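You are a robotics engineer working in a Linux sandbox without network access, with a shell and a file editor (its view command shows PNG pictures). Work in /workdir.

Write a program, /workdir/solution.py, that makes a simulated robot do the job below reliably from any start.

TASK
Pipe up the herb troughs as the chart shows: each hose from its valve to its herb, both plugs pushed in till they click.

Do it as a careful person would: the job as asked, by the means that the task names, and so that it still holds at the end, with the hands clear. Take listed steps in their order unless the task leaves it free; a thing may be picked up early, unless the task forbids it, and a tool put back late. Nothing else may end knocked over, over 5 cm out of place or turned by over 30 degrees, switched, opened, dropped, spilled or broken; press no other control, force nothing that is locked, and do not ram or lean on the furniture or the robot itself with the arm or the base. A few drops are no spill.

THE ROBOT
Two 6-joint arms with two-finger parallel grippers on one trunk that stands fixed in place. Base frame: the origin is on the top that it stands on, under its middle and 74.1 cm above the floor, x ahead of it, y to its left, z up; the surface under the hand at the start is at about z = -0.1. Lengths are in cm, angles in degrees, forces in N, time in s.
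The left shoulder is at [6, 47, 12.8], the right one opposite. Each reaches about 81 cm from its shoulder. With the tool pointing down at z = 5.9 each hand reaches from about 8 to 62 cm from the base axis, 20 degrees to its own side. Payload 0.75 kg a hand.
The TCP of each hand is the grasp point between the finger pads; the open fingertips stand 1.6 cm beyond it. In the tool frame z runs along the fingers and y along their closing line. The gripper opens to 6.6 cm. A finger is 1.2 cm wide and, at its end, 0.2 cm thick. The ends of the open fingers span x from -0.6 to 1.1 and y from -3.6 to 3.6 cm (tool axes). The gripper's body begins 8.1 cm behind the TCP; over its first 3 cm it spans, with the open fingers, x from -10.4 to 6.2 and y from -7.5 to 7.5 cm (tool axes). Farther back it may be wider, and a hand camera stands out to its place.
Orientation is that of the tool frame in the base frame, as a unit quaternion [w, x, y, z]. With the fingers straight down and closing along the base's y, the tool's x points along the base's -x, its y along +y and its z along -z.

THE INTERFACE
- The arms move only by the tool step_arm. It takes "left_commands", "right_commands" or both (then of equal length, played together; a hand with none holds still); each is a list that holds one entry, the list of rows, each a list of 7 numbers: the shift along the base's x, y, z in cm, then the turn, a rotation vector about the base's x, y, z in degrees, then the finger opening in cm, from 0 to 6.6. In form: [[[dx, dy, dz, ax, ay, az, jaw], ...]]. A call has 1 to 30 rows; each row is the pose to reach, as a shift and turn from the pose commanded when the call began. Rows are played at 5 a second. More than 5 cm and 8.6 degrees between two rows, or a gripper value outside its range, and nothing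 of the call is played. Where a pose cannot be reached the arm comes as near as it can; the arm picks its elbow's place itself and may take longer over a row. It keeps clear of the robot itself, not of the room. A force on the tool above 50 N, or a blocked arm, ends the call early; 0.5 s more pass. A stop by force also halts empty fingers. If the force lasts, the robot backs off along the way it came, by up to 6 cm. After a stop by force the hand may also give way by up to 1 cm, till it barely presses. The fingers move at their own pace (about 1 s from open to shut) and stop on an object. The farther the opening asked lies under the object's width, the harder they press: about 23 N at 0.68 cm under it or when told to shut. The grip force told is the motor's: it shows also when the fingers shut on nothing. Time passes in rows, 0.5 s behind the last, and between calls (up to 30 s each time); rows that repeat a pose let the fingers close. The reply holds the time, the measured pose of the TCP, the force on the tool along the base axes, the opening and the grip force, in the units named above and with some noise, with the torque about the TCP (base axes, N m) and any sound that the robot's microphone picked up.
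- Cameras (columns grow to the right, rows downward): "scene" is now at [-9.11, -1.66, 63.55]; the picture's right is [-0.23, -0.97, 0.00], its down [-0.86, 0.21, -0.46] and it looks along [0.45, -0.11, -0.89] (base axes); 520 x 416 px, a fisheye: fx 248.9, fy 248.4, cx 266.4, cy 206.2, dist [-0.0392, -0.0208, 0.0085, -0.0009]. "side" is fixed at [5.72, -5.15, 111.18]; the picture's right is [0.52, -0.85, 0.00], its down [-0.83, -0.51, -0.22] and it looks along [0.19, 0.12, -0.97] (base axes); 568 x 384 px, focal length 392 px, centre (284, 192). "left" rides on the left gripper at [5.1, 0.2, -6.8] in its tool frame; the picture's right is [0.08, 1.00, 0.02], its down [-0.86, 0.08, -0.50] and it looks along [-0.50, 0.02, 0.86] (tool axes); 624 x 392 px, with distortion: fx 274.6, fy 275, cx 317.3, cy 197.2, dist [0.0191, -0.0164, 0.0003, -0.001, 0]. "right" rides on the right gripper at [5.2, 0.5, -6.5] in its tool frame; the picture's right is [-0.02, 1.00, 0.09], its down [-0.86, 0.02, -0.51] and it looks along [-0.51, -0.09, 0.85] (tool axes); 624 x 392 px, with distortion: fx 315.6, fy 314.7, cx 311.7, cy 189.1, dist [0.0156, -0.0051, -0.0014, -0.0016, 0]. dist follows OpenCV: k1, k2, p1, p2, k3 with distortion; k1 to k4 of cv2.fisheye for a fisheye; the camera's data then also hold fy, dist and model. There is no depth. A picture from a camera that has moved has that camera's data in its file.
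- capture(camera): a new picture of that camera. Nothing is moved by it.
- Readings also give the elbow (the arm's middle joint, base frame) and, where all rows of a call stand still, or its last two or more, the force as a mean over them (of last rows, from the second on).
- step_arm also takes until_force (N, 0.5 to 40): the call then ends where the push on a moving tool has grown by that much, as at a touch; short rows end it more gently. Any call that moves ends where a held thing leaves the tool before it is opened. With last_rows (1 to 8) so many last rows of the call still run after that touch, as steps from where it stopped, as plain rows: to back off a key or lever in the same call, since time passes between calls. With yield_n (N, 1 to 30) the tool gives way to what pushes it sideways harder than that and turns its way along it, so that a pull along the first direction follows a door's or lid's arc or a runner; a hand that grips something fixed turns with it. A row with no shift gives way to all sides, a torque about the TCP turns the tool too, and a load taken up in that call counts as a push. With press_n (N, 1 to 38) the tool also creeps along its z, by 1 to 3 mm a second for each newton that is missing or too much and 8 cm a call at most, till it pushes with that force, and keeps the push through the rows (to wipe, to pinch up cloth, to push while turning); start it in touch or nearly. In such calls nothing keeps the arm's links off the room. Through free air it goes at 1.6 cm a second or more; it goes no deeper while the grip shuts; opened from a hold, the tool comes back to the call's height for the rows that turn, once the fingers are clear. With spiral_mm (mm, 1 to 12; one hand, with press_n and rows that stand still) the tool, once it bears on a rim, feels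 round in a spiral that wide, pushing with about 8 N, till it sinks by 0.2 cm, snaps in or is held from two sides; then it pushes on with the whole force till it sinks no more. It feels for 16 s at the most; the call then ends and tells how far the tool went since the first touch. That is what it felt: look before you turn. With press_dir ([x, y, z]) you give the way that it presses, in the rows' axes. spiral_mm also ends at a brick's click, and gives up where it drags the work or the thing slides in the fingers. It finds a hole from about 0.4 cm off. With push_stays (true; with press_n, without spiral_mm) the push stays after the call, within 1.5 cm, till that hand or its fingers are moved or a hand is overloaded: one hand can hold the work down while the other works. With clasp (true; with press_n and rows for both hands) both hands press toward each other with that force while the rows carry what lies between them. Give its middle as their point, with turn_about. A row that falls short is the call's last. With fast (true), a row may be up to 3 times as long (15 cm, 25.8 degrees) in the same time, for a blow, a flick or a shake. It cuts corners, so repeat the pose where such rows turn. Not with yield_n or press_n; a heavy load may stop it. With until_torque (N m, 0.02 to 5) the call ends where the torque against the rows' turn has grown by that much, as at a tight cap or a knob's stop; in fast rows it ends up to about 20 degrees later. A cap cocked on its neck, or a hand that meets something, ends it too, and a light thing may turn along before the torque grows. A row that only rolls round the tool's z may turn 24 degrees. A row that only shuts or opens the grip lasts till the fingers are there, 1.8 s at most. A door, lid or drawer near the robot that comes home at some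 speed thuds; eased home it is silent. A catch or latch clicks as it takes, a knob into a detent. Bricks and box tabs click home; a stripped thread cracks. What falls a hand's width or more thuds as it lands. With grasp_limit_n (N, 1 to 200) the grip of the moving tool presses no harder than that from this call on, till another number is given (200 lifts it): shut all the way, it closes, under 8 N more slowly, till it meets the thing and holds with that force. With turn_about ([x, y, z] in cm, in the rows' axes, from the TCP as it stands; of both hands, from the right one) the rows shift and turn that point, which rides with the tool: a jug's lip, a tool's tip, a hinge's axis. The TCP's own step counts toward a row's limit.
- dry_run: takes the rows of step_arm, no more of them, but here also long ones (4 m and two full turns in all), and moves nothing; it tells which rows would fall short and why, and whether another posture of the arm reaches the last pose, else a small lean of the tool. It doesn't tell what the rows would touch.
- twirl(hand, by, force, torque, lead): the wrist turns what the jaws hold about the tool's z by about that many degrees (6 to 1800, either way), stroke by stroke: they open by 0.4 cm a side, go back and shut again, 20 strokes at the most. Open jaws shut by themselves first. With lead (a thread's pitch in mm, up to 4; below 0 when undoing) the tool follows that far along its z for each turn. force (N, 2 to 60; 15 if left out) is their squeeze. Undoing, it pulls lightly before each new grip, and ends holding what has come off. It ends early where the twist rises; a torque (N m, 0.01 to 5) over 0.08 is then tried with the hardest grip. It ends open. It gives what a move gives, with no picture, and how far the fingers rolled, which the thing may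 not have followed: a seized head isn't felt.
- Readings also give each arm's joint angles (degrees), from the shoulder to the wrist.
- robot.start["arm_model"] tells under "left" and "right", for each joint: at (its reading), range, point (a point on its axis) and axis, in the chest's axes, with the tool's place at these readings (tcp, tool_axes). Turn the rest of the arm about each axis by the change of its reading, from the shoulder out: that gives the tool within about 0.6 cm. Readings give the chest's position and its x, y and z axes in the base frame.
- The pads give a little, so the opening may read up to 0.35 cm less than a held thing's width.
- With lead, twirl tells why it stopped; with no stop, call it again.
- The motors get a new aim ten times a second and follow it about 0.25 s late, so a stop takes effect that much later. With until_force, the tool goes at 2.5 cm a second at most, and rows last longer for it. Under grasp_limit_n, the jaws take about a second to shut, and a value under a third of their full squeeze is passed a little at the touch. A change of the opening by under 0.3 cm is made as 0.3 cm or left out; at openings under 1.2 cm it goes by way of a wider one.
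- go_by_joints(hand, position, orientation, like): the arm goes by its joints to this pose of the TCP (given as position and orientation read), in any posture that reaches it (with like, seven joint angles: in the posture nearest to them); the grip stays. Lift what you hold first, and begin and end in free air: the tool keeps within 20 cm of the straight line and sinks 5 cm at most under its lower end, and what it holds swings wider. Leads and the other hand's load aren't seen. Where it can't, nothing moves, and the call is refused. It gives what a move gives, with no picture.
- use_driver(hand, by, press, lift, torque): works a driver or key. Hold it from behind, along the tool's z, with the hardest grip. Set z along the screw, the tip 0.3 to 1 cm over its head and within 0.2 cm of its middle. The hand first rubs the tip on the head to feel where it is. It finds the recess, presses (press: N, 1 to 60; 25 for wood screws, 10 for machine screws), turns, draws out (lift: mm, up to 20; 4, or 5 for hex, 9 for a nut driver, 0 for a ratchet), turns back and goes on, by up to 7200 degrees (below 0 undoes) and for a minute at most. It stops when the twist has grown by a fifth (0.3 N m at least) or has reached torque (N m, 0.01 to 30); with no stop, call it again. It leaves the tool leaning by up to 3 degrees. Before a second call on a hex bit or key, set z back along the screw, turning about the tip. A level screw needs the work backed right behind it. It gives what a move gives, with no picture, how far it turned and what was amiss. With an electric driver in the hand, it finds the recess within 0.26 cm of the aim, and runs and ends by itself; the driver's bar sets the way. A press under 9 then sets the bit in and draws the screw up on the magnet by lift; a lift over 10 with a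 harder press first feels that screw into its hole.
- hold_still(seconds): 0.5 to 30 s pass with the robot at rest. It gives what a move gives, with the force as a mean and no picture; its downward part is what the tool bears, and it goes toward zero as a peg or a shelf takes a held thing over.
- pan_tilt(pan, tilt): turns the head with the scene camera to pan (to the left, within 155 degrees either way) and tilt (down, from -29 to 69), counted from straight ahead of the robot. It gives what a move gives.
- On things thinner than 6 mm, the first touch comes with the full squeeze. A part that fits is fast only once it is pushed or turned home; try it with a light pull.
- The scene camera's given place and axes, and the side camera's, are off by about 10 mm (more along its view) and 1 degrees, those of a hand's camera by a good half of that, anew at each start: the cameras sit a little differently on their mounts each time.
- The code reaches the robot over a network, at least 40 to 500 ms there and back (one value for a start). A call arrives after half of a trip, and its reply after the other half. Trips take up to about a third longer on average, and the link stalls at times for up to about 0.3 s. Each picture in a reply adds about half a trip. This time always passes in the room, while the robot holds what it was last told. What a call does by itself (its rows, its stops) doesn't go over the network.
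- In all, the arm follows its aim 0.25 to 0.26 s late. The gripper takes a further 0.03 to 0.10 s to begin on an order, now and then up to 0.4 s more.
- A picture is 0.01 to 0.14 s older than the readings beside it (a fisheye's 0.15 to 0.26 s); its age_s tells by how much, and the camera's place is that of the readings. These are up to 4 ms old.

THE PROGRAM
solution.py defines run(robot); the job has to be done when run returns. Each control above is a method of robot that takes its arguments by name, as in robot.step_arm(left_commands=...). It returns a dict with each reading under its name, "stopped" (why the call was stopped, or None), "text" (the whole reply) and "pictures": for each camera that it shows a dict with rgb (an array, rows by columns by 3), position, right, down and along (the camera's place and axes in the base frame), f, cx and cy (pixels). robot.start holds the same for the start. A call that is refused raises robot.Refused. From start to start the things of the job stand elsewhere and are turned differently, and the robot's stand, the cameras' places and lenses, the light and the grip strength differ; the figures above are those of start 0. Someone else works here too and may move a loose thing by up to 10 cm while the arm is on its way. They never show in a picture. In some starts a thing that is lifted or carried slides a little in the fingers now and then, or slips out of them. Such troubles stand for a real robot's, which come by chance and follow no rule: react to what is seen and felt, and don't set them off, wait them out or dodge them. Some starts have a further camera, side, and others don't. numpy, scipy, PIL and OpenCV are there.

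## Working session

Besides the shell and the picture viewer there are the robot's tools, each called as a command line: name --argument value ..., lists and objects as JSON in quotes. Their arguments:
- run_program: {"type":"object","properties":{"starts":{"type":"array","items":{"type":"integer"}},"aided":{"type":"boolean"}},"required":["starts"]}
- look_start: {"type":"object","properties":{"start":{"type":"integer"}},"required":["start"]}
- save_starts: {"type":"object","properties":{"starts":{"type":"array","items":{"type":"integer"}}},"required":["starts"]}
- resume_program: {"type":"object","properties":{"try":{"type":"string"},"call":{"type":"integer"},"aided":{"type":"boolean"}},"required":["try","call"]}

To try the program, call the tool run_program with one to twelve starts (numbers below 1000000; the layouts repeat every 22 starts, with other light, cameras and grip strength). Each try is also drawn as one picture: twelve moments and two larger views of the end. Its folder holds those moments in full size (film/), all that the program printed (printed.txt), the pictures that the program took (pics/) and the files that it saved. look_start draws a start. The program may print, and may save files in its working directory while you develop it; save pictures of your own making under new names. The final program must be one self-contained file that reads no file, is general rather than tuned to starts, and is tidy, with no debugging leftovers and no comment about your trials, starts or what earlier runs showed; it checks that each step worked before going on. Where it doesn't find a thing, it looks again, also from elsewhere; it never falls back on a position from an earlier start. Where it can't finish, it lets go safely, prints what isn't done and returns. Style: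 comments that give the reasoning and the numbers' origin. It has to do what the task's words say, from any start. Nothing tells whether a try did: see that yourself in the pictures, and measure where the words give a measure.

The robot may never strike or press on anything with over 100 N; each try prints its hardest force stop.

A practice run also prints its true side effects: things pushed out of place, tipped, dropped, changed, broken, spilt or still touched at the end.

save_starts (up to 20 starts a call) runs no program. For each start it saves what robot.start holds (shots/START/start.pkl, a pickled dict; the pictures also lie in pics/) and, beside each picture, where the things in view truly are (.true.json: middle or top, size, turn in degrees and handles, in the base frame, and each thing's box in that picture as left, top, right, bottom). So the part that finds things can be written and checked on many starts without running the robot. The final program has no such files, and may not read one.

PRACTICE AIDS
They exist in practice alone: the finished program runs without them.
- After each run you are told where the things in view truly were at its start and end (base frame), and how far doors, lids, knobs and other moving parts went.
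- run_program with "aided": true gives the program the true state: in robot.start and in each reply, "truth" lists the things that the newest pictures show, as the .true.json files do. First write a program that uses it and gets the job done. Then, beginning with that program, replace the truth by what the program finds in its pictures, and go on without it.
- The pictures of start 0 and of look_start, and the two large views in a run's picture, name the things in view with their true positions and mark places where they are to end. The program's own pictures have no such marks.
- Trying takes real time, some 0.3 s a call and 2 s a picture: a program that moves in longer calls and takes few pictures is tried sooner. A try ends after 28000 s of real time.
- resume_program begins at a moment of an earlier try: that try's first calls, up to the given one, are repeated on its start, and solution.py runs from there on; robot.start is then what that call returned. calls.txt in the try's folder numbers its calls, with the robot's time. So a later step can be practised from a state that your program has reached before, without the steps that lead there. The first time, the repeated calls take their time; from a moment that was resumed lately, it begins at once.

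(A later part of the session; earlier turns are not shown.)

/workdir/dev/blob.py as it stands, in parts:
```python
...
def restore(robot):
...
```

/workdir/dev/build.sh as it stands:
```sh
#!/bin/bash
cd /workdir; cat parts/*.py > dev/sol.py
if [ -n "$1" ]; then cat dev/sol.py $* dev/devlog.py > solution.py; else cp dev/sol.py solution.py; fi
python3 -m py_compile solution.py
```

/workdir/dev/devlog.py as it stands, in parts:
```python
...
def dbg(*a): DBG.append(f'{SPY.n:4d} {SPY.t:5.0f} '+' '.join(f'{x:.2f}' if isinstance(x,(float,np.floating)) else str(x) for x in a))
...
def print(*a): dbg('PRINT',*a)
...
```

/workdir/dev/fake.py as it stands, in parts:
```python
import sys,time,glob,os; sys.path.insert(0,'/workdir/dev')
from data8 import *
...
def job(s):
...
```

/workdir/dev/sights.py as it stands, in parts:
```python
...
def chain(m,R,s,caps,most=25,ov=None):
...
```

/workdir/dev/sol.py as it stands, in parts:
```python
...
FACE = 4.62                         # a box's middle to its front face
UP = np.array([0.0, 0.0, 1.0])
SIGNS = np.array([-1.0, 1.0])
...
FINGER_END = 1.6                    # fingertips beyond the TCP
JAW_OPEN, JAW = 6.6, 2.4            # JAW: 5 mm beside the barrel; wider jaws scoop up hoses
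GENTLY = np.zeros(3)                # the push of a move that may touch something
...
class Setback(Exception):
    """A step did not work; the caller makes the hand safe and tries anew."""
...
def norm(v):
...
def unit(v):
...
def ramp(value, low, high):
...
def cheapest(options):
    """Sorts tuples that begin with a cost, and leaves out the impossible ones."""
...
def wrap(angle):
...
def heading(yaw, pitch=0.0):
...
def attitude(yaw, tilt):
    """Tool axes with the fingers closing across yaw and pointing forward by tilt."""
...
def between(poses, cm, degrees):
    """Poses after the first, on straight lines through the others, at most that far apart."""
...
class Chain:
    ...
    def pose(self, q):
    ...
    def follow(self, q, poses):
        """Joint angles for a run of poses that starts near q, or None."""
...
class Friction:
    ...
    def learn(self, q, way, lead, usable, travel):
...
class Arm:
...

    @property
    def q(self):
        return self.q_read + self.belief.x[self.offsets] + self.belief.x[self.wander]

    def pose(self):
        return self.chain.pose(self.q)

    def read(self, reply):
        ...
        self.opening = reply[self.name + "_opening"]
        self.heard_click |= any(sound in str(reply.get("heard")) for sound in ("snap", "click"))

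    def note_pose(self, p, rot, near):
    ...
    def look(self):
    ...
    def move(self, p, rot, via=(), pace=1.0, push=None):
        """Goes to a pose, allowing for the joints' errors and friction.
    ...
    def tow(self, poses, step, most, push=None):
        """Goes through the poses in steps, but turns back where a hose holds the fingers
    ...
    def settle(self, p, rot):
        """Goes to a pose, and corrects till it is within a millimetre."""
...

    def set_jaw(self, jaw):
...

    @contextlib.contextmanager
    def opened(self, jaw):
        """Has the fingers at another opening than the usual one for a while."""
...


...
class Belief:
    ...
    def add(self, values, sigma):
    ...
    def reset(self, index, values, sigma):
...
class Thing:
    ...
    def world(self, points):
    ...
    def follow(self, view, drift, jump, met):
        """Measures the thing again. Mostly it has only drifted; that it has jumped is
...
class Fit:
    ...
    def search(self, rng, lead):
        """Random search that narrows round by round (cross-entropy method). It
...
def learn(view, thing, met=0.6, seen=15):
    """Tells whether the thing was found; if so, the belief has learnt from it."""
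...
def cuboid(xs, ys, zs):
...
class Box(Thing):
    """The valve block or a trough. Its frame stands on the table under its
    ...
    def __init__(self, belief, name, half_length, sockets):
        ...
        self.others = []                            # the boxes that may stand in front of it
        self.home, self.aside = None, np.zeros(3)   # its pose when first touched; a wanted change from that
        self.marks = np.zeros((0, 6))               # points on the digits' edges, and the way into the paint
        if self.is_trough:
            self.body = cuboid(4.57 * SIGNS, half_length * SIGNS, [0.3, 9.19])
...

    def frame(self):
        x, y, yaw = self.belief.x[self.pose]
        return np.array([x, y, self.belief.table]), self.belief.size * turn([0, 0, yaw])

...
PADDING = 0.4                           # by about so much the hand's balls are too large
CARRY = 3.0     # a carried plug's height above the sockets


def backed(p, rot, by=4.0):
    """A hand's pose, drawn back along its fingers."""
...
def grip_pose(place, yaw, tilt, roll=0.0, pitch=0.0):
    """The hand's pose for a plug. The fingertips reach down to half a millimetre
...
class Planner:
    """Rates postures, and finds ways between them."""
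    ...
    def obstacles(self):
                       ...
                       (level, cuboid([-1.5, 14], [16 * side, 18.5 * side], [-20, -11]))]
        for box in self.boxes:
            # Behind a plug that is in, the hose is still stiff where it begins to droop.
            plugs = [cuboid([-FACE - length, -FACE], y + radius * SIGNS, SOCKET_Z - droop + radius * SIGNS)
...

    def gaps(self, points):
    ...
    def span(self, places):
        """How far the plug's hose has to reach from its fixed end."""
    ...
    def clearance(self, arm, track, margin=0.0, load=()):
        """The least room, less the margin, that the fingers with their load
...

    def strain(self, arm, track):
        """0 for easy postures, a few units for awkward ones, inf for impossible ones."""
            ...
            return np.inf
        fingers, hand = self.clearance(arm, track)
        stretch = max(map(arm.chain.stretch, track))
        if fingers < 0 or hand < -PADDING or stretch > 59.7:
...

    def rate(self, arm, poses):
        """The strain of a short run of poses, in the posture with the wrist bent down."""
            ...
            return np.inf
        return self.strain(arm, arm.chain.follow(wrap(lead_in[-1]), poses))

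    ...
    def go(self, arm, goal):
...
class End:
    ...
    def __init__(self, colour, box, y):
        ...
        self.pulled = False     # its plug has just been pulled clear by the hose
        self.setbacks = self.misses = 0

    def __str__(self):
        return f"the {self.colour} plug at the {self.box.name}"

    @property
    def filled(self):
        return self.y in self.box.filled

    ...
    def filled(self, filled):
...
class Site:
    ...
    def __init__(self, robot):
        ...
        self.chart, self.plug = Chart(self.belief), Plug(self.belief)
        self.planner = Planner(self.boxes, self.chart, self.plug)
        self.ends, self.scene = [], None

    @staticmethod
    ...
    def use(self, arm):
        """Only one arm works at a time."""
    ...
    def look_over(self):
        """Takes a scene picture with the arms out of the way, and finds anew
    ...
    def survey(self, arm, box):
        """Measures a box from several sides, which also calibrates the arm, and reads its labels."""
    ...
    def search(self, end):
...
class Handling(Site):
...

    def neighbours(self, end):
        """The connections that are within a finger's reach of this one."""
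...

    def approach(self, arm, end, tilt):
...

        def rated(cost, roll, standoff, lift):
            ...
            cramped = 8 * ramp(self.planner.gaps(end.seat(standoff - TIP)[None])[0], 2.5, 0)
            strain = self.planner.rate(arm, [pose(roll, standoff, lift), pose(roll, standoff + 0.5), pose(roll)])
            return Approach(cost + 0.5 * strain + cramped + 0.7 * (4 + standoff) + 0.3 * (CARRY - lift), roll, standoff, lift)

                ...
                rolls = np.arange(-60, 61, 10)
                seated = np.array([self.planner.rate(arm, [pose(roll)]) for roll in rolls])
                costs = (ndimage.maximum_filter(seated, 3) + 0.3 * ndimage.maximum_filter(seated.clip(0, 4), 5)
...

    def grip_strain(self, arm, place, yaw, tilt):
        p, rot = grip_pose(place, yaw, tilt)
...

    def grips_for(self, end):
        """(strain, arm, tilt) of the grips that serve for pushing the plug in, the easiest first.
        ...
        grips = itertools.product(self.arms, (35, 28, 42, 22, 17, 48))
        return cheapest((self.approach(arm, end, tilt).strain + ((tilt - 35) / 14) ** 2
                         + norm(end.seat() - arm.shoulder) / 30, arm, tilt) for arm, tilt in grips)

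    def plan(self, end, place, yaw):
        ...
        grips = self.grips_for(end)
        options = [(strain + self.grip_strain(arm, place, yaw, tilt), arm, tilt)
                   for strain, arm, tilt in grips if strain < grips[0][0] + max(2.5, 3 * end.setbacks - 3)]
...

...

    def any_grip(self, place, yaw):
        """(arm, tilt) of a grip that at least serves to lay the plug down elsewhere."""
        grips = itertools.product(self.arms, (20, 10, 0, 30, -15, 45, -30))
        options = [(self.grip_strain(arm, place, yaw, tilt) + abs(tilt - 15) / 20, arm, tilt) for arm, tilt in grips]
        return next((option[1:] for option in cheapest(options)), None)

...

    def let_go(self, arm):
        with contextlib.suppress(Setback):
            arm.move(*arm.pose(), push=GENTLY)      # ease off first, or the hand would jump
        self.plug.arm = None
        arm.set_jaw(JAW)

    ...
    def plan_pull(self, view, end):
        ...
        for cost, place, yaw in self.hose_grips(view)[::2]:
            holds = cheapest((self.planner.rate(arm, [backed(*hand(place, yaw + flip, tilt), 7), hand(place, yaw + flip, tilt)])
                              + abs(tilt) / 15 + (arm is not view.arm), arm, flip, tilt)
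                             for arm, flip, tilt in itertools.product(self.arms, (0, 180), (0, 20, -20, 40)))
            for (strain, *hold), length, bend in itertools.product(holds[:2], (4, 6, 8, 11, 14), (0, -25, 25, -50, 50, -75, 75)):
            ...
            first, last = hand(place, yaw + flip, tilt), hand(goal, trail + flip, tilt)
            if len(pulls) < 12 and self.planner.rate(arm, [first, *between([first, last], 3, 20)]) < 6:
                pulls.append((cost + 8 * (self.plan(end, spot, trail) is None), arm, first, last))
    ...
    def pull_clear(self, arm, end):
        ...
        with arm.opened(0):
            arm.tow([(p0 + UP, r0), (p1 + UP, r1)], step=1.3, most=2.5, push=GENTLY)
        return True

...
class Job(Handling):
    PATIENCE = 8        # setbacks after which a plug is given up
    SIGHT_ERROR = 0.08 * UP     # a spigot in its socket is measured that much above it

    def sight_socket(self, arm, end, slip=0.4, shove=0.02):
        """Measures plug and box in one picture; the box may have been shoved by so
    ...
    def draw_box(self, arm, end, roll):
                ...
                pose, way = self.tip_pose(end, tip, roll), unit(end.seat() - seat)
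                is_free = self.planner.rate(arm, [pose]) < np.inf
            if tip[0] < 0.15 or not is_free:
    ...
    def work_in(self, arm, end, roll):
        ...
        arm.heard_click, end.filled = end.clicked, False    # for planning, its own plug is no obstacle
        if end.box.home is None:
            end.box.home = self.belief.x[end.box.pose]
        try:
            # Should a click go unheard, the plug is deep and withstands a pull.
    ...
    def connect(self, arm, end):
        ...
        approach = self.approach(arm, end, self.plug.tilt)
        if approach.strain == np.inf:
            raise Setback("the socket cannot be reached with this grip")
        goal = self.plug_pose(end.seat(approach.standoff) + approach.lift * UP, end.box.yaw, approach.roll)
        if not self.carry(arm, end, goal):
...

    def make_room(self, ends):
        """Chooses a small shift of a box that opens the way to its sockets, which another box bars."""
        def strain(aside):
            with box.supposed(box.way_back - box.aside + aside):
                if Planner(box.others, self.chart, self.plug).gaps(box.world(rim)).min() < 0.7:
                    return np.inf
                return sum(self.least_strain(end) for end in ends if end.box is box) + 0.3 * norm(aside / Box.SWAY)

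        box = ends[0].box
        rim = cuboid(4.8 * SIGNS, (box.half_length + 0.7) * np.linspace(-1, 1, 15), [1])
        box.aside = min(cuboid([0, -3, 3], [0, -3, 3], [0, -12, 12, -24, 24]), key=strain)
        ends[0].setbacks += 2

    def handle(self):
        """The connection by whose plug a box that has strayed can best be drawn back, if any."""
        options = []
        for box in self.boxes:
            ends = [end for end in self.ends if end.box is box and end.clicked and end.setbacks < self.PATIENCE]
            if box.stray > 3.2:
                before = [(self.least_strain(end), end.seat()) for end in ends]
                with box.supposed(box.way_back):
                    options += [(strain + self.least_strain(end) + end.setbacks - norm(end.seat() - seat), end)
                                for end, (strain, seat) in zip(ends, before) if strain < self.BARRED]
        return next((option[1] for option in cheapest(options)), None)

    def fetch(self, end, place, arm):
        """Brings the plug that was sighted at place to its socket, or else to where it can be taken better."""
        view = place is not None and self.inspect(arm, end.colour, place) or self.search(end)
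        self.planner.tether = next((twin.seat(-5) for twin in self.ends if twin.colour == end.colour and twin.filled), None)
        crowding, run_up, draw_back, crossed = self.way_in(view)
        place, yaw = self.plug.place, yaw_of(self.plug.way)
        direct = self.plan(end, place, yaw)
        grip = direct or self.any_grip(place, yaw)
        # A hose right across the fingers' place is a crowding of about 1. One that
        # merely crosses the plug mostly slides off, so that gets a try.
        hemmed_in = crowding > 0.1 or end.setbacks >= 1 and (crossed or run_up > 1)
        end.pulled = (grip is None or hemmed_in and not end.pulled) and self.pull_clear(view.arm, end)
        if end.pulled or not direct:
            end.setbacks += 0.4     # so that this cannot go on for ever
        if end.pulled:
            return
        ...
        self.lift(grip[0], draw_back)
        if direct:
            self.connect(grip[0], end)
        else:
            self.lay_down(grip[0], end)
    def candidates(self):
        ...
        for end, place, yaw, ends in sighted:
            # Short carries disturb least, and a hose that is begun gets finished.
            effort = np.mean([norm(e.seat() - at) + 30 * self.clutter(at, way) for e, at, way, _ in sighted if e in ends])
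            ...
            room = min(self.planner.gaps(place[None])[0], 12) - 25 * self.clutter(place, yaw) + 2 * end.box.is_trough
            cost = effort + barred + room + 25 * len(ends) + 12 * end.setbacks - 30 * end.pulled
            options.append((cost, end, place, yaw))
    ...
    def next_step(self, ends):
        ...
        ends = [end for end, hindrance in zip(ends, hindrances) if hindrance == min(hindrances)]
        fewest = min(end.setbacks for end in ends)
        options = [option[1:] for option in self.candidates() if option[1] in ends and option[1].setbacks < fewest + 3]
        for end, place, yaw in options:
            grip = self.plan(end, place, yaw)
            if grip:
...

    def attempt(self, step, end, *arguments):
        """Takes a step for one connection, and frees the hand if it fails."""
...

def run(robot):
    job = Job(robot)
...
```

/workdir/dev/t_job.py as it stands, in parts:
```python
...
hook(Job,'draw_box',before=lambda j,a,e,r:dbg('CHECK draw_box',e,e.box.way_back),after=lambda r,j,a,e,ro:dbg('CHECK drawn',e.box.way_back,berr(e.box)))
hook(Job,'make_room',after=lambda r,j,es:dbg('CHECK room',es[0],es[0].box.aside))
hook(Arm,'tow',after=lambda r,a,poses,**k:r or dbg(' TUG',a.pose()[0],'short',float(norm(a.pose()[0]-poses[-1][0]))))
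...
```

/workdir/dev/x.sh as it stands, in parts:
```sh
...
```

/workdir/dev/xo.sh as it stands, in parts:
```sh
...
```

```bash
cd /workdir
python3 - <<'E'
import sys; sys.path.insert(0,'/workdir/dev'); from ed import *
# --- pop
sub(20,'''        self.heard_click |= any(sound in str(reply.get("heard")) for sound in ("snap", "click"))
''','''        heard = str(reply.get("heard"))     # a plug that is drawn out again pops
        self.heard_click = (self.heard_click or "snap" in heard or "click" in heard) and "pop" not in heard
''')
# --- margins
sub(50,'''CARRY = 3.0     # a carried plug's height above the sockets
''','''MARGIN = 1.2                            # things that the hand's camera doesn't measure are known no better
CARRY = 3.0                             # a carried plug's height above the sockets
''')
sub(50,'def strain(self, arm, track):','def strain(self, arm, track, margin):')
sub(50,'''        fingers, hand = self.clearance(arm, track)
        stretch''','''        fingers, hand = self.clearance(arm, track, margin)
        stretch''')
sub(50,'def rate(self, arm, poses):','def rate(self, arm, poses, margin=MARGIN):')
sub(50,'arm.chain.follow(wrap(lead_in[-1]), poses))','arm.chain.follow(wrap(lead_in[-1]), poses), margin)')
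sub(60,'[pose(roll, standoff, lift), pose(roll, standoff + 0.5), pose(roll)])','[pose(roll, standoff, lift), pose(roll, standoff + 0.5), pose(roll)], 0)')
sub(60,'self.planner.rate(arm, [pose(roll)]) for','self.planner.rate(arm, [pose(roll)], 0) for')
sub(60,'is_free = self.planner.rate(arm, [pose]) < np.inf','is_free = self.planner.rate(arm, [pose], 0) < np.inf')
sub(60,'''        self.setbacks = self.misses = 0

''','''        self.setbacks = self.misses = 0
        self.tried = []         # the grips (arm, tilt) with which it was brought to the socket

''')
sub(60,'''    @contextlib.contextmanager
    def supposed(self, filled):''','''    @property
    def margin(self):
        """The room to leave round the hand when taking its plug; less once nothing else has worked."""
        return MARGIN * ramp(self.setbacks, 5, 2)

    @contextlib.contextmanager
    def supposed(self, filled):''')
span(60,'    def grip_strain(','    def grips_for(','''    def grip_strain(self, end, place, yaw, arm, tilt):
        """The strain of coming down on a lying plug and lifting it."""
        p, rot = grip_pose(place, yaw, tilt)
        poses = [(p - back * heading(yaw) + lift * UP, rot) for back, lift in ((4, 8), (2, 3), (0, 0), (0, 7))]
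        return self.planner.rate(arm, poses, end.margin)

''')
sub(60,'''+ ((tilt - 35) / 14) ** 2
''','''+ ((tilt - 35) / 14) ** 2 + end.tried.count((arm, tilt))
''')
sub(60,'strain + self.grip_strain(arm, place, yaw, tilt)','strain + self.grip_strain(end, place, yaw, arm, tilt)')
sub(60,'def any_grip(self, place, yaw):','def any_grip(self, end, place, yaw):')
sub(60,'[(self.grip_strain(arm, place, yaw, tilt) +','[(self.grip_strain(end, place, yaw, arm, tilt) +')
sub(60,'self.any_grip(place, yaw)','self.any_grip(end, place, yaw)')
sub(60,'''            holds = cheapest((self.planner.rate(arm, [backed(*hand(place, yaw + flip, tilt), 7), hand(place, yaw + flip, tilt)])
                              + abs(tilt) / 15 + (arm is not view.arm), arm, flip, tilt)
''','''            holds = cheapest((self.planner.rate(arm, [backed(*hand(place, yaw + flip, tilt), by) for by in (7, 0)], end.margin)
                              + abs(tilt) / 15 + (arm is not view.arm), arm, flip, tilt)
''')
sub(60,'[first, *between([first, last], 3, 20)]) < 6','[first, *between([first, last], 3, 20)], end.margin) < 6')
sub(60,'''            arm.tow([(p0 + UP, r0), (p1 + UP, r1)], step=1.3, most=2.5, push=GENTLY)
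''','''            if not arm.tow([(p0 + UP, r0), (p1 + UP, r1)], step=1.3, most=2.5 + end.setbacks, push=GENTLY):
                end.setbacks += 0.6     # the next pull is firmer
''')
sub(60,'''        if direct:
            self.connect(grip[0], end)''','''        if direct:
            end.tried.append(grip)
            self.connect(grip[0], end)''')
sub(60,'''        if approach.strain == np.inf:
            raise''','''        if approach.strain == np.inf:
            self.approaches = {}
            raise''')
# --- ordering
sub(60,'''    def neighbours(self, end):''','''    def twin(self, end):
        """The connection at the other end of the same hose."""
        return next(other for other in self.ends if other.colour == end.colour and other is not end)

    def neighbours(self, end):''')
sub(60,'''next((twin.seat(-5) for twin in self.ends if twin.colour == end.colour and twin.filled), None)''','''self.twin(end).seat(-5) if self.twin(end).filled else None''')
span(60,'''        fewest = min(end.setbacks for end in ends)''','''        for end, place, yaw in options:
            grip''','''        ends = [end for end in ends if end.setbacks < min(other.setbacks for other in ends) + 3]
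        # A plug that is left lying gets under the later hoses. So a hose that is
        # begun gets finished, and none is begun that cannot be finished at once.
        ends = ([end for end in ends if self.twin(end).filled] or [end for end in ends if self.twin(end) in ends] or ends)
        options = [option[1:] for option in self.candidates() if option[1] in ends]
''')
sub(60,'# Short carries disturb least, and a hose that is begun gets finished.','# Short carries disturb least.')
sub(60,' + 25 * len(ends) + 12',' + 12')
# --- shifting the block
sub(40,'''        self.home, self.aside = None, np.zeros(3)   # its pose when first touched; a wanted change from that
''','''        self.home, self.aside = None, np.zeros(3)   # its pose when first touched; a wanted change from that
        self.setbacks = 0
''')
sub(40,'''    def frame(self):
        x, y, yaw = self.belief.x[self.pose]
        return np.array([x, y, self.belief.table])''','''    def __str__(self):
        return f"the {self.name}"

    def frame(self):
        x, y, yaw = self.belief.x[self.pose]
        return np.array([x, y, self.belief.table])''')
sub(40,'''    @property
    def way_back(self):''','''    def note_home(self):
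        if self.home is None:
            self.home = self.belief.x[self.pose]

    @property
    def way_back(self):''')
sub(60,'''        if end.box.home is None:
            end.box.home = self.belief.x[end.box.pose]
''','''        end.box.note_home()
''')
span(60,'    def make_room(','    def fetch(','''    def make_room(self, ends):
        """Chooses the least shift of the valve block that opens the way to these sockets, should one be cramped."""
        def serves(aside, strain):
            with block.supposed(block.way_back - block.aside + aside):
                return (Planner(self.troughs, self.chart, self.plug).gaps(block.world(rim)).min() > MARGIN
                        and all(self.least_strain(end) < strain for end in ends))

        block, ends = self.block, sorted(ends, key=self.least_strain, reverse=True)
        if not ends:
            block.aside = np.zeros(3)
        elif self.least_strain(ends[0]) > self.CRAMPED:
            block.note_home()
            rim = cuboid(4.8 * SIGNS, (block.half_length + 0.7) * np.linspace(-1, 1, 15), [1])
            asides = sorted(cuboid([0, 3.5, -3.5], [0, 3.5, -3.5], [0, 17, -17, 34, -34]), key=lambda aside: norm(aside / Box.SWAY))
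            block.aside = next((aside for strain in (6, self.CRAMPED) for aside in asides if serves(aside, strain)), block.aside)

    def shift(self, block):
        """Slides the valve block to where it should be. Unlike a trough, its green
        part fits between the fingers; they take it at one end, above the sockets."""
        def hand(side, tilt, change=0.0):
            with block.supposed(change):
                rot = attitude(block.yaw - 90 * side, tilt)
                return block.world([-FACE / 2, 7 * side, 6.5]) - FINGER_END * rot[:, 2], rot

        def strain(arm, side, tilt):
            poses = [backed(*hand(side, tilt, change), by) for change in (0.0, block.way_back) for by in (8, 0)]
            return Planner(self.troughs, self.chart, self.plug).rate(arm, poses) + abs(tilt - 25) / 20

        grips = cheapest((strain(*grip), *grip) for grip in itertools.product(self.arms, SIGNS, range(-20, 56, 15)))
        if not grips:
            raise Setback("it cannot be taken")
        _, arm, *grip = grips[0]
        self.planner.go(self.use(arm), backed(*hand(*grip), 8))
        arm.set_jaw(JAW_OPEN)
        try:
            for by in (6, 3):
                learn(arm.look(), block, met=0.6)
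                arm.settle(*backed(*hand(*grip), by))
            arm.move(*hand(*grip), pace=0.3, push=GENTLY)
            arm.set_jaw(FACE - 1)
            if abs(arm.opening - FACE) > 0.5:
                raise Setback("the fingers did not get round it")
            goal = hand(*grip, block.way_back)
            self.belief.reset(block.pose, block.home + block.aside, Box.SWAY)
            arm.move(*goal, pace=0.25, push=4 * unit(goal[0] - arm.pose()[0]))      # it slides at 3 to 7 N
        finally:
            self.let_go(arm, JAW_OPEN)
            arm.move(*backed(*arm.pose(), 8), push=GENTLY)
            arm.set_jaw(JAW)
        self.look_over()
        self.survey(arm, block)

    def handle(self):
        """The connection by whose plug a trough that has strayed can best be drawn back, if any."""
        options = []
        for box in self.troughs:
            ends = [end for end in self.ends if end.box is box and end.clicked and end.setbacks < self.PATIENCE]
            if box.stray > self.STRAYED:
                before = [(self.least_strain(end), end.seat()) for end in ends]
                with box.supposed(box.way_back):
                    options += [(strain + self.least_strain(end) + end.setbacks - norm(end.seat() - seat), end)
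                                for end, (strain, seat) in zip(ends, before) if strain < self.BARRED]
        return next((option[1] for option in cheapest(options)), None)

''')
sub(60,'''    def let_go(self, arm):''','''    def let_go(self, arm, jaw=JAW):''')
sub(60,'''        self.plug.arm = None
        arm.set_jaw(JAW)''','''        self.plug.arm = None
        arm.set_jaw(jaw)''')
sub(60,'''    PATIENCE = 8        # setbacks after which a plug is given up
''','''    PATIENCE = 8        # setbacks after which a plug is given up
    CRAMPED = 10        # from this strain on, the hand would all but graze a box
    STRAYED = 3.2       # a box is put back from here on, well before the 5 cm that it may be off
''')
span(60,'    def attempt(','def run(robot)','''    def attempt(self, step, subject, *arguments):
        """Takes a step for a connection or a box, and frees the hand if it fails."""
        try:
            step(subject, *arguments)
        except Setback as setback:
            print(f"{subject}: {setback}")
            subject.setbacks += 1
            if self.plug.arm and subject.filled:
                self.let_go(self.plug.arm)
            elif self.plug.arm:
                self.lay_down(self.plug.arm, subject)

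    def advance(self):
        """Takes the next step; tells whether there was one left."""
        self.look_over()
        ends = [end for end in self.ends if not end.clicked and end.setbacks < self.PATIENCE]
        self.make_room(ends)
        handle, unlatched = self.handle(), [end for end in ends if end.filled]
        reachable = [end for end in ends if self.grips_for(end)]
        if self.block.stray > self.STRAYED and self.block.setbacks < self.PATIENCE:
            self.block.setbacks += 1
            self.attempt(self.shift, self.block)
        elif unlatched:
            self.attempt(self.reseat, unlatched[0])
        elif handle:
            handle.setbacks += 3
            self.attempt(self.reseat, handle)
        elif reachable:
            self.attempt(self.fetch, *self.next_step(reachable))
        elif ends:
            print(f"{ends[0]}: the socket cannot be reached")
            ends[0].setbacks = self.PATIENCE
        else:
            return False
        return True

    def work(self):
        """Connects plug after plug, until a last look finds nothing more to do."""
        for _ in range(70):
            if not self.advance():
                self.check_plugs()
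                if not self.advance():
                    return


''')
sub('/workdir/dev/t_job.py','''hook(Job,'make_room',after=lambda r,j,es:dbg('CHECK room',es[0],es[0].box.aside))''','''hook(Job,'shift',before=lambda j,b:dbg('CHECK shift',b.aside,b.way_back),after=lambda r,j,b:dbg('CHECK shifted',b.way_back,berr(b)))''')
E
dev/build.sh; cd dev; cat > o_room2.py <<'E'
from fake import *
for s in map(int,sys.argv[1:]):
    J=job(s); t=time.process_time(); b=J.block
    if s==19: J.belief.x[J.chart.pose]=[62.3,4.5,12.6,1]
    J.make_room(J.ends); print(s,b.aside,round(time.process_time()-t))
    def hand(side, tilt, change=0.0):
        with b.supposed(change):
            rot = attitude(b.yaw - 90 * side, tilt)
            return b.world([-FACE / 2, 7 * side, 6.5]) - FINGER_END * rot[:, 2], rot
    def strain(arm, side, tilt):
        poses = [backed(*hand(side, tilt, change), by) for change in (0.0, b.way_back) for by in (8, 0)]
        return Planner(J.troughs, J.chart, J.plug).rate(arm, poses) + abs(tilt - 25) / 20
    print('  grips',[(round(float(g[0]),1),g[1].name[0],int(g[2]),g[3]) for g in cheapest((strain(*grip), *grip) for grip in itertools.product(J.arms, SIGNS, range(-20, 56, 15)))][:4])
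    J.belief.x[b.pose]+=b.aside; out=[]; ends=J.ends[:]
    while ends:
        h=[max(J.hindrance(e),1.5) for e in ends]; ok=[e for e,x in zip(ends,h) if x==min(h)]
        ok=[e for e in ok if J.twin(e).filled] or [e for e in ok if J.twin(e) in ok] or ok
        e=max(ok,key=J.hindrance); g=J.grips_for(e)
        out.append(f"{e.colour[0]}{e.box.name[0]}:{g[0][0]:.1f}{g[0][1].name[0]}{g[0][2]}/{J.approach(g[0][1],e,g[0][2])[1]}({len(ok)})" if g else e.colour[0]+':NONE'); e.box.filled.add(e.y); ends.remove(e)
    print('  ',*out,flush=True)
E
(python3 o_room2.py 19 2 > /tmp/o1.txt 2>&1 & python3 o_room2.py 15 17 > /tmp/o2.txt 2>&1; wait); cat /tmp/o1.txt /tmp/o2.txt
```

```text
19 [  0.    3.5 -34. ] 28
  grips [(1.3, 'l', 1, 25), (1.5, 'l', 1, 40)]
   rv:2.1l35/-10(8) rs:1.6l35/0(1) bv:3.8r42/10(6) bs:1.5l35/0(1) yv:3.9l42/-10(4) yl:1.8r35/0(1) ov:6.0r42/-30(2) ol:1.4r35/0(1) wv:4.8r42/-10(2) wl:1.6r35/0(1)
2 [0. 0. 0.] 7
  grips []
   ov:1.9r35/0(10) ol:1.6r35/-10(1) yv:2.3l35/0(8) yl:1.7r35/0(1) wv:2.4r42/0(6) wl:1.6r35/-10(1) rv:1.9l35/0(4) rs:1.8l35/0(1) bv:3.3l48/0(2) bs:1.7l35/10(1)
15 [  0.   -3.5 -17. ] 19
  grips [(0.0, 'l', 1, 25), (0.8, 'l', 1, 10), (2.2, 'l', 1, 40), (3.9, 'l', 1, -5)]
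   bv:2.3l35/-10(8) bs:1.4l35/0(1) rv:1.7l35/0(6) rs:2.8l28/-10(1) yv:2.0l35/0(4) yl:1.8r28/0(1) ov:4.4r42/-40(2) ol:1.8r28/0(1) wv:3.4r35/-10(2) wl:1.7r28/0(1)
17 [ 0.  -3.5  0. ] 15
  grips []
   wv:2.2l35/0(6) wl:1.5r35/-10(1) rv:5.0l35/40(4) rs:1.8l28/0(1) yv:2.8l35/20(4) yl:1.6r35/-10(1) bv:2.5l35/0(4) bs:1.8l28/0(1) ov:2.3l35/0(2) ol:1.7r28/-10(1)
```

```bash
cd /workdir; python3 - <<'E'
import sys; sys.path.insert(0,'/workdir/dev'); from ed import *
span(60,'    def make_room(','    def handle(','''    def block_pose(self, side, tilt, change=0.0):
        """The hand's pose on one end of the valve block, above the sockets.
        Unlike a trough, its green part fits between the fingers."""
        with self.block.supposed(change):
            rot = attitude(self.block.yaw - 90 * side, tilt)
            return self.block.world([-FACE / 2, 7.5 * side, 6.5]) - FINGER_END * rot[:, 2], rot

    def block_grip(self, change):
        """(arm, side, tilt) of a grip by which the valve block's pose can be changed so, or None."""
        def strain(arm, side, tilt):
            poses = [backed(*self.block_pose(side, tilt, share * change), by) for share in (0, 1) for by in (8, 0)]
            return self.others.rate(arm, poses, MARGIN / 2) + abs(tilt - 25) / 20

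        grips = itertools.product(self.arms, SIGNS, range(-5, 56, 10))
        return next((option[1:] for option in cheapest((strain(*grip), *grip) for grip in grips)), None)

    def make_room(self, ends):
        """Chooses the least shift of the valve block that opens the way to these sockets, should one be cramped."""
        def serves(aside, strain):
            change = block.way_back - block.aside + aside
            with block.supposed(change):
                opens = self.others.gaps(block.world(rim)).min() > MARGIN and all(self.least_strain(e) < strain for e in ends)
            return opens and self.block_grip(change)

        block, ends = self.block, sorted(ends, key=self.least_strain, reverse=True)
        if not ends or block.setbacks >= self.PATIENCE / 2:
            block.aside = np.zeros(3)
        elif self.least_strain(ends[0]) > self.CRAMPED:
            block.note_home()
            rim = cuboid(4.8 * SIGNS, (block.half_length + 0.7) * np.linspace(-1, 1, 15), [1])
            asides = sorted(cuboid([0, 3.5, -3.5], [0, 3.5, -3.5], [0, 17, -17, 34, -34]), key=lambda aside: norm(aside / Box.SWAY))
            block.aside = next((aside for strain in (6, self.CRAMPED) for aside in asides if serves(aside, strain)), block.aside)

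    def shift(self, block, arm, *grip):
        """Slides the valve block to where it should be, and measures it there."""
        self.planner.go(self.use(arm), backed(*self.block_pose(*grip), 8))
        arm.set_jaw(JAW_OPEN)
        try:
            for by in (6, 3):
                learn(arm.look(), block, met=0.6)
                arm.settle(*backed(*self.block_pose(*grip), by))
            arm.move(*self.block_pose(*grip), pace=0.3, push=GENTLY)
            arm.set_jaw(FACE - 1)
            if abs(arm.opening - FACE) > 0.5:
                raise Setback("the fingers did not get round it")
            self.belief.reset(block.pose, block.home + block.aside, Box.SWAY)
            goal = self.block_pose(*grip)
            arm.move(*goal, pace=0.25, push=4 * unit(goal[0] - arm.pose()[0]))      # it slides at 3 to 7 N
        finally:
            self.let_go(arm, JAW_OPEN)
            arm.move(*backed(*arm.pose(), 8), push=GENTLY)
            arm.set_jaw(JAW)
        self.look_over()
        self.survey(arm, block)

''')
sub(60,'''by whose plug a trough that''','''by whose plug a box that''')
sub(60,'''        for box in self.troughs:
            ends = [end for end in self.ends if end.box is box and end.clicked''','''        for box in self.boxes:
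            ends = [end for end in self.ends if end.box is box and end.clicked''')
sub(60,'''        if self.block.stray > self.STRAYED and self.block.setbacks < self.PATIENCE:
            self.block.setbacks += 1
            self.attempt(self.shift, self.block)
''','''        grip = self.block.stray > self.STRAYED and self.block.setbacks < self.PATIENCE and self.block_grip(self.block.way_back)
        if grip:
            self.block.setbacks += 0.7
            self.attempt(self.shift, self.block, *grip)
''')
sub(60,'''        self.planner = Planner(self.boxes, self.chart, self.plug)
''','''        self.planner = Planner(self.boxes, self.chart, self.plug)
        self.others = Planner(self.troughs, self.chart, self.plug)      # for when the block itself is taken
''')
sub('/workdir/dev/t_job.py','''before=lambda j,b:dbg('CHECK shift',b.aside,b.way_back),after=lambda r,j,b:dbg(''','''before=lambda j,b,a,*g:dbg('CHECK shift',b.aside,b.way_back,a.name,*g),after=lambda r,j,b,*a:dbg(''')
span('/workdir/dev/o_room2.py','    def hand(','    J.belief.x[b.pose]+=','''    g=J.block_grip(b.way_back); print('  grip',g and (g[0].name,*g[1:]))
''')
E
dev/build.sh; cd dev; (python3 o_room2.py 19 6 > /tmp/o1.txt 2>&1 & python3 o_room2.py 17 > /tmp/o2.txt 2>&1; wait); cat /tmp/o1.txt /tmp/o2.txt
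cat > o_pick.py <<'E'
from fake import *
import re
tot=[0,0,0,0]
for d in sorted(glob.glob('/workdir/runs/04[03]_start*')):
    s=int(d.split('start')[-1])%22; J=job(s); e=J.ends[0]; out=[]
    for l in open(d+'/dbg.txt'):
        m=re.search(r'PICK (\w+) (\w+) \[([^\]]*)\] (.*)',l)
        if not m: continue
        x,y,z,yaw,_=map(float,m[3].split()); tilt=float(m[4].split()[-1])
        if z>3: continue
        arm=J.arms[m[1]=='right']; r=[]
        for sb in (5,0):
            e.setbacks=sb; r.append(J.grip_strain(e,np.array([x,y,z+J.belief.table]),yaw,arm,tilt))
        tot[0]+=1; tot[1]+=r[0]==np.inf; tot[2]+=r[1]==np.inf; tot[3]+=r[1]>r[0]+0.5
        if r[1]>r[0]+0.5: out.append(f'{l.split()[0]}:{r[0]:.1f}>{r[1]:.1f}')
    print(d[-11:],*out)
print(tot)
E
python3 o_pick.py
```

```text
19 [  0.    3.5 -34. ] 28
  grip ('left', np.float64(1.0), 25)
   rv:2.1l35/-10(8) rs:1.6l35/0(1) bv:3.8r42/10(6) bs:1.5l35/0(1) yv:3.9l42/-10(4) yl:1.8r35/0(1) ov:6.0r42/-30(2) ol:1.4r35/0(1) wv:4.8r42/-10(2) wl:1.6r35/0(1)
6 [0. 0. 0.] 8
  grip ('right', np.float64(-1.0), 25)
   ov:1.9r35/0(10) ol:1.5r35/0(1) yv:2.0l35/0(8) yl:7.8r35/30(1) rv:1.9l35/0(6) rs:1.9l28/0(1) bv:2.5l42/0(4) bs:1.9l28/0(1) wv:2.4r42/0(2) wl:1.8r35/10(1)
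17 [-3.5  0.  34. ] 71
  grip ('right', np.float64(-1.0), 25)
   wv:2.8l42/-10(8) wl:1.5r35/-10(1) bv:2.4l42/0(6) bs:1.8l28/0(1) rv:2.8l35/20(4) rs:1.8l28/0(1) yv:2.4l35/0(4) yl:1.6r35/-10(1) ov:4.3r42/-10(2) ol:1.7r28/-10(1)
040_start39 195:0.0>0.9 538:0.0>0.6
040_start47 50:0.7>2.3 439:0.7>2.7
040_start49 50:0.4>1.8 255:0.0>0.5 314:0.0>0.8
040_start50
040_start51 320:0.4>2.1
040_start52 171:1.6>inf
040_start53
040_start55 406:0.0>1.3
040_start57 335:0.3>1.9
040_start61 241:0.0>0.8 572:1.8>inf
040_start63
040_start66 110:0.0>1.0 422:0.2>1.8 484:0.2>1.8 697:2.5>inf 738:0.7>2.7 776:2.0>inf 820:0.2>1.3
043_start45 477:0.0>1.0
043_start54 551:0.0>0.9
043_start56 659:0.0>1.4 704:0.0>1.0
043_start58
043_start59 125:0.0>inf 493:2.2>inf 559:3.1>inf 609:0.0>0.9 672:0.0>1.2
043_start60 642:0.0>0.7
043_start64
043_start65 671:0.2>1.8
043_start71 50:0.7>3.2 510:0.0>1.4 701:0.0>0.7
043_start83 183:0.0>0.8 603:1.9>inf 646:1.7>inf
043_start84 281:0.7>3.3
043_start85
[279, np.int64(2), np.int64(11), np.int64(38)]
```

```bash
cd /workdir; for s in 85 59 83; do grep -h -m2 -E "ENDS|CANDS" runs/043_start$s/dbg.txt | cut -c1-60; done; cd dev; n=$(grep -h -m1 -E "ENDS" ../runs/043_start85/dbg.txt | awk '{print $1}'); echo $n; python3 state.py 043_start85 $n; cp blob.py blob_85_$n.py; cat > t_x.py <<'E'
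def test(robot):
    j=restore(robot)
    j.advance()
    dbg('X strains',[round(float(j.least_strain(e)),1) for e in j.ends], j.block.stray)
    for e in j.ends: e.setbacks=9
    j.advance()
    dbg('X back', j.block.stray)
E
./x.sh; sed -n "$((n-1)),$((n+2))p" ../runs/043_start85/calls.txt | cut -c1-100
```

```text
  49    68 ENDS [('r', 'v', 7.62), ('y', 'v', 3.81), ('b', '
  52    73 CANDS p19 yv(40,1,0) bv(45,2,10) wv(34,-3,0) ov(3
  47    72 ENDS [('r', 'v', 7.62), ('y', 'v', 3.81), ('b', '
  50    77 CANDS p18 bs(35,30,10) bv(36,20,10) yv(37,12,-20)
  47    71 ENDS [('r', 'v', 7.62), ('y', 'v', 3.81), ('b', '
  50    77 CANDS p18 ov(29,-15,-30) ol(29,-23,-10) bs(37,26,
49
ok (None, None)
48 68.5 s step_arm
49 68.6 s capture
50 72.3 s step_arm
51 73.1 s go_by_joints
```

```bash
cd /workdir; ls runs | tail -2; cat dev/t_x.py; wc -c solution.py; grep -c "def shift" solution.py; tail -5 solution.py | cut -c1-150
```

```text
045_x71
046_x71
def test(robot):
    j=restore(robot)
    j.advance()
    dbg('X strains',[round(float(j.least_strain(e)),1) for e in j.ends], j.block.stray)
    for e in j.ends: e.setbacks=9
    j.advance()
    dbg('X back', j.block.stray)
193577 solution.py
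1
    try: test(SPY)
    except Exception: dbg(_tb.format_exc()); _print('EXC')
    dbg('END cpu',_tm.process_time()-t0,'pics',SPY.pic)
    if not getattr(robot,'replay',0)==1:
        _pk.dump(dict(start=dict(robot.start),log=LOG),open('log.pkl','wb')); open('dbg.txt','w').write('\n'.join(DBG)+'\n'); _print(' '*3000)
```

resume_program --try "043_start85" --call 49 --aided true

```text
start 85: the program ran to its end; ended at 195 s after 54 calls; force stops 0; side effects: none; picture: runs/047_start85/film.png
truly, at the start (base frame, cm): drip hose with red plugs middle [24.2, 28.1, 0.0]; red hose plug middle [36.3, 35.6, 0.4], turned -78.0 degrees; red hose plug middle [35.5, 22.2, 0.4], turned -86.0 degrees; drip hose with blue plugs middle [32.5, 5.4, 0.0]; blue hose plug middle [43.5, 11.3, 0.4], turned -79.0 degrees; blue hose plug middle [44.9, 1.5, 0.4], turned -88.0 degrees; drip hose with yellow plugs middle [28.1, -5.1, 0.0]; yellow hose plug middle [40.0, 0.0, 0.4], turned -88.0 degrees; yellow hose plug middle [39.8, -10.4, 0.4], turned -91.0 degrees; drip hose with white plugs middle [23.0, -9.5, 0.2]; white hose plug middle [33.9, -4.0, 0.4], turned -92.0 degrees; white hose plug middle [35.4, -13.6, 0.4], turned -85.0 degrees; drip hose with orange plugs middle [24.1, -30.7, 0.0]; orange hose plug middle [35.4, -24.7, 0.4], turned -92.0 degrees; orange hose plug middle [36.1, -38.2, 0.4], turned -100.0 degrees; long herb trough middle [51.0, -23.1, 6.2], turned -110.0 degrees
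truly, at the end (base frame, cm): drip hose with red plugs middle [24.2, 28.1, 0.0]; red hose plug middle [36.3, 35.6, 0.4], turned -78.0 degrees; red hose plug middle [35.5, 22.2, 0.4], turned -86.0 degrees; drip hose with blue plugs middle [32.5, 5.4, 0.0]; blue hose plug middle [43.5, 11.3, 0.4], turned -79.0 degrees; blue hose plug middle [44.9, 1.5, 0.4], turned -88.0 degrees; drip hose with yellow plugs middle [28.1, -5.1, 0.0]; yellow hose plug middle [40.0, 0.0, 0.4], turned -88.0 degrees; yellow hose plug middle [39.8, -10.4, 0.4], turned -91.0 degrees; drip hose with white plugs middle [23.0, -9.5, 0.2]; white hose plug middle [33.9, -4.0, 0.4], turned -92.0 degrees; white hose plug middle [35.4, -13.6, 0.4], turned -85.0 degrees; drip hose with orange plugs middle [24.1, -30.7, 0.0]; orange hose plug middle [35.4, -24.7, 0.4], turned -92.0 degrees; orange hose plug middle [36.1, -38.2, 0.4], turned -100.0 degrees; valve block middle [57.8, 0.7, 4.4], turned -46.0 degrees
```

```bash
cd /workdir; dev/xo.sh "zzzz" | head -70; ls runs/047_x85/pics | head -30
```

```text
   3    73 CHECK shift [ -3.5   0.  -34. ] [ -3.5   0.  -34. ] left 1.00 25
   6   109       fit p2 valve block NO 0.38/193 z1.6 err [-0.58  0.89 -0.21  1.59] size 1.008/0.997
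   9   112       fit p3 valve block NO 0.30/195 z1.3 err [-0.58  0.89 -0.21  1.59] size 1.008/0.997
  20   134 SURVEY left valve block
  22   138       fit p5 valve block ok 0.98/179 z3.2 err [-0.9   0.31 -0.18  1.13] size 1.007/0.997
  24   140       fit p6 valve block ok 0.98/180 z1.0 err [-0.91  0.49 -0.18  1.29] size 1.007/0.997
  25   143      moveerr l [ 0.05  0.35 -0.77] dq [-0.12  0.24  0.89 -0.5  -0.14  0.4 ] q [ 58.  32.  69. -33.  54.  55.]
  26   143       fit p7 valve block ok 0.93/116 z0.7 err [-0.93  0.58 -0.19  1.41] size 1.007/0.997
  26   143 CHECK shifted [ -1.45  -0.99 -12.82] err [-0.93  0.58 -0.19  1.41] size 1.007/0.997
  26   143 X strains [2.6, 2.6, 3.2, 4.7, 20.0, 1.6, 1.8, 1.4, 1.6, 1.4] 3.11
  29   155 CHECK shift [0. 0. 0.] [ 2.05 -0.99 21.18] left 1.00 25
  32   160       fit p9 valve block NO 0.36/194 z1.8 err [-0.93  0.58 -0.19  1.41] size 1.007/0.997
  36   165       fit p10 valve block NO 0.31/193 z1.3 err [-0.93  0.58 -0.19  1.41] size 1.007/0.997
  48   187 SURVEY left valve block
  50   191       fit p12 valve block ok 0.95/163 z2.5 err [-0.65  0.93 -0.21  1.9 ] size 1.008/0.997
  52   193       fit p13 valve block ok 0.96/142 z0.3 err [-0.66  0.91 -0.21  1.94] size 1.008/0.997
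  54   194       fit p14 valve block ok 0.94/134 z0.4 err [-0.65  0.93 -0.21  1.92] size 1.008/0.997
  54   194 CHECK shifted [1.17 0.76 9.67] err [-0.65  0.93 -0.21  1.92] size 1.008/0.997
  54   194 X back 2.38
  54   194 END cpu 47.96 pics 14
060_right.json
060_right.png
064_scene.json
064_scene.png
068_left.json
068_left.png
071_left.json
071_left.png
085_scene.json
085_scene.png
087_left.json
087_left.png
089_left.json
089_left.png
092_left.json
092_left.png
096_scene.json
096_scene.png
099_left.json
099_left.png
104_left.json
104_left.png
118_scene.json
118_scene.png
120_left.json
120_left.png
122_left.json
122_left.png
124_left.json
124_left.png
```

```bash
cd /workdir; python3 - <<'E'
import cv2,pickle,numpy as np
from scipy.spatial.transform import Rotation as R
d='runs/047_x85/'
ims=[cv2.imread(d+'pics/'+n+'.png') for n in ('068_left','071_left','099_left','104_left')]
cv2.imwrite('view/a.png',np.vstack([np.hstack(ims[:2]),np.hstack(ims[2:])]))
L=pickle.load(open(d+'log.pkl','rb'))['log']
for i,e in enumerate(L):
    o=e.get('o',{})
    if 'left_position' in o and (5<i<19 or 34<i<46):
        w,x,y,z=o['left_orientation']; M=R.from_quat([x,y,z,w]).as_matrix()
        print(i+1,o['left_position'],'closing yaw %.1f'%np.degrees(np.arctan2(M[1,1],M[0,1])),o['left_opening'],o['left_gripper_force'],o['left_contact_force'],o['left_moment'],o.get('heard'))
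E
```

```text
7 [47.81, 4.79, 13.34] closing yaw 49.7 6.59 0.0 [-6.0, 5.7, 0.7] [0.2, 0.12, 0.03] None
8 [47.94, 4.66, 13.59] closing yaw 50.0 6.59 0.1 [-9.2, 10.5, -2.0] [0.19, 0.07, -0.01] None
10 [48.95, 3.86, 10.93] closing yaw 50.0 6.59 0.1 [-9.5, 9.4, -0.6] [0.21, 0.21, 0.06] None
11 [49.87, 3.17, 8.12] closing yaw 50.0 6.59 0.1 [-9.7, 10.3, -0.2] [0.18, 0.26, 0.08] None
12 [49.88, 3.17, 8.11] closing yaw 49.6 4.75 21.0 [-8.1, 6.4, 0.8] [0.24, 0.04, 0.09] None
13 [50.11, 7.89, 7.57] closing yaw 20.4 5.02 20.9 [11.9, -13.8, -3.0] [-0.14, -0.74, 1.3] None
14 [50.12, 7.89, 7.57] closing yaw 20.4 5.05 20.2 [8.4, -7.2, 0.3] [0.03, -0.08, 0.18] None
15 [50.09, 7.93, 7.38] closing yaw 20.3 6.59 0.1 [11.1, -10.2, -0.6] [0.22, 0.24, -0.1] None
16 [49.03, 11.19, 14.21] closing yaw 20.7 6.59 0.1 [11.4, -8.0, -0.3] [-0.24, -0.2, 0.09] None
17 [49.05, 11.29, 14.28] closing yaw 20.7 2.46 0.0 [11.2, -9.2, -0.5] [-0.2, -0.24, 0.09] None
18 [33.3, 37.6, 28.64] closing yaw 85.2 2.46 0.0 [5.2, -2.0, -1.0] [-0.15, -0.23, -0.09] None
19 [33.31, 37.62, 28.64] closing yaw 85.4 2.46 0.0 [4.1, -1.4, 0.7] [-0.08, -0.09, -0.06] None
37 [49.18, 8.46, 10.44] closing yaw 29.7 6.59 0.2 [-9.4, 7.8, -1.6] [0.11, 0.14, -0.04] None
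38 [49.3, 8.4, 10.63] closing yaw 29.6 6.59 0.1 [-2.4, 2.1, -3.7] [-0.05, 0.0, -0.03] None
39 [49.83, 7.43, 7.8] closing yaw 29.3 6.59 0.1 [-9.8, 8.5, 0.3] [0.12, 0.31, 0.01] None
40 [50.06, 7.55, 7.8] closing yaw 29.6 4.75 21.2 [-8.2, 9.2, 0.0] [-0.13, -0.28, 0.11] None
41 [49.75, 3.39, 7.67] closing yaw 48.0 5.0 21.2 [-22.9, 27.8, 0.2] [-0.19, 0.07, -0.66] None
42 [49.72, 3.35, 7.67] closing yaw 48.2 5.0 20.9 [-4.6, 6.5, 3.9] [-0.54, 0.46, -0.37] None
43 [49.73, 3.34, 7.71] closing yaw 48.1 6.59 0.2 [-5.1, 6.9, 0.0] [-0.09, 0.04, 0.01] None
44 [47.2, 5.21, 14.38] closing yaw 48.7 6.59 0.1 [11.6, -10.9, 0.7] [-0.19, -0.08, -0.07] None
45 [47.13, 5.28, 14.34] closing yaw 48.7 2.38 0.1 [11.7, -11.5, 1.2] [0.05, 0.13, 0.02] None
46 [33.43, 37.7, 28.45] closing yaw 85.5 2.38 0.1 [7.6, -4.2, 3.9] [-0.05, -0.3, 0.03] None
```

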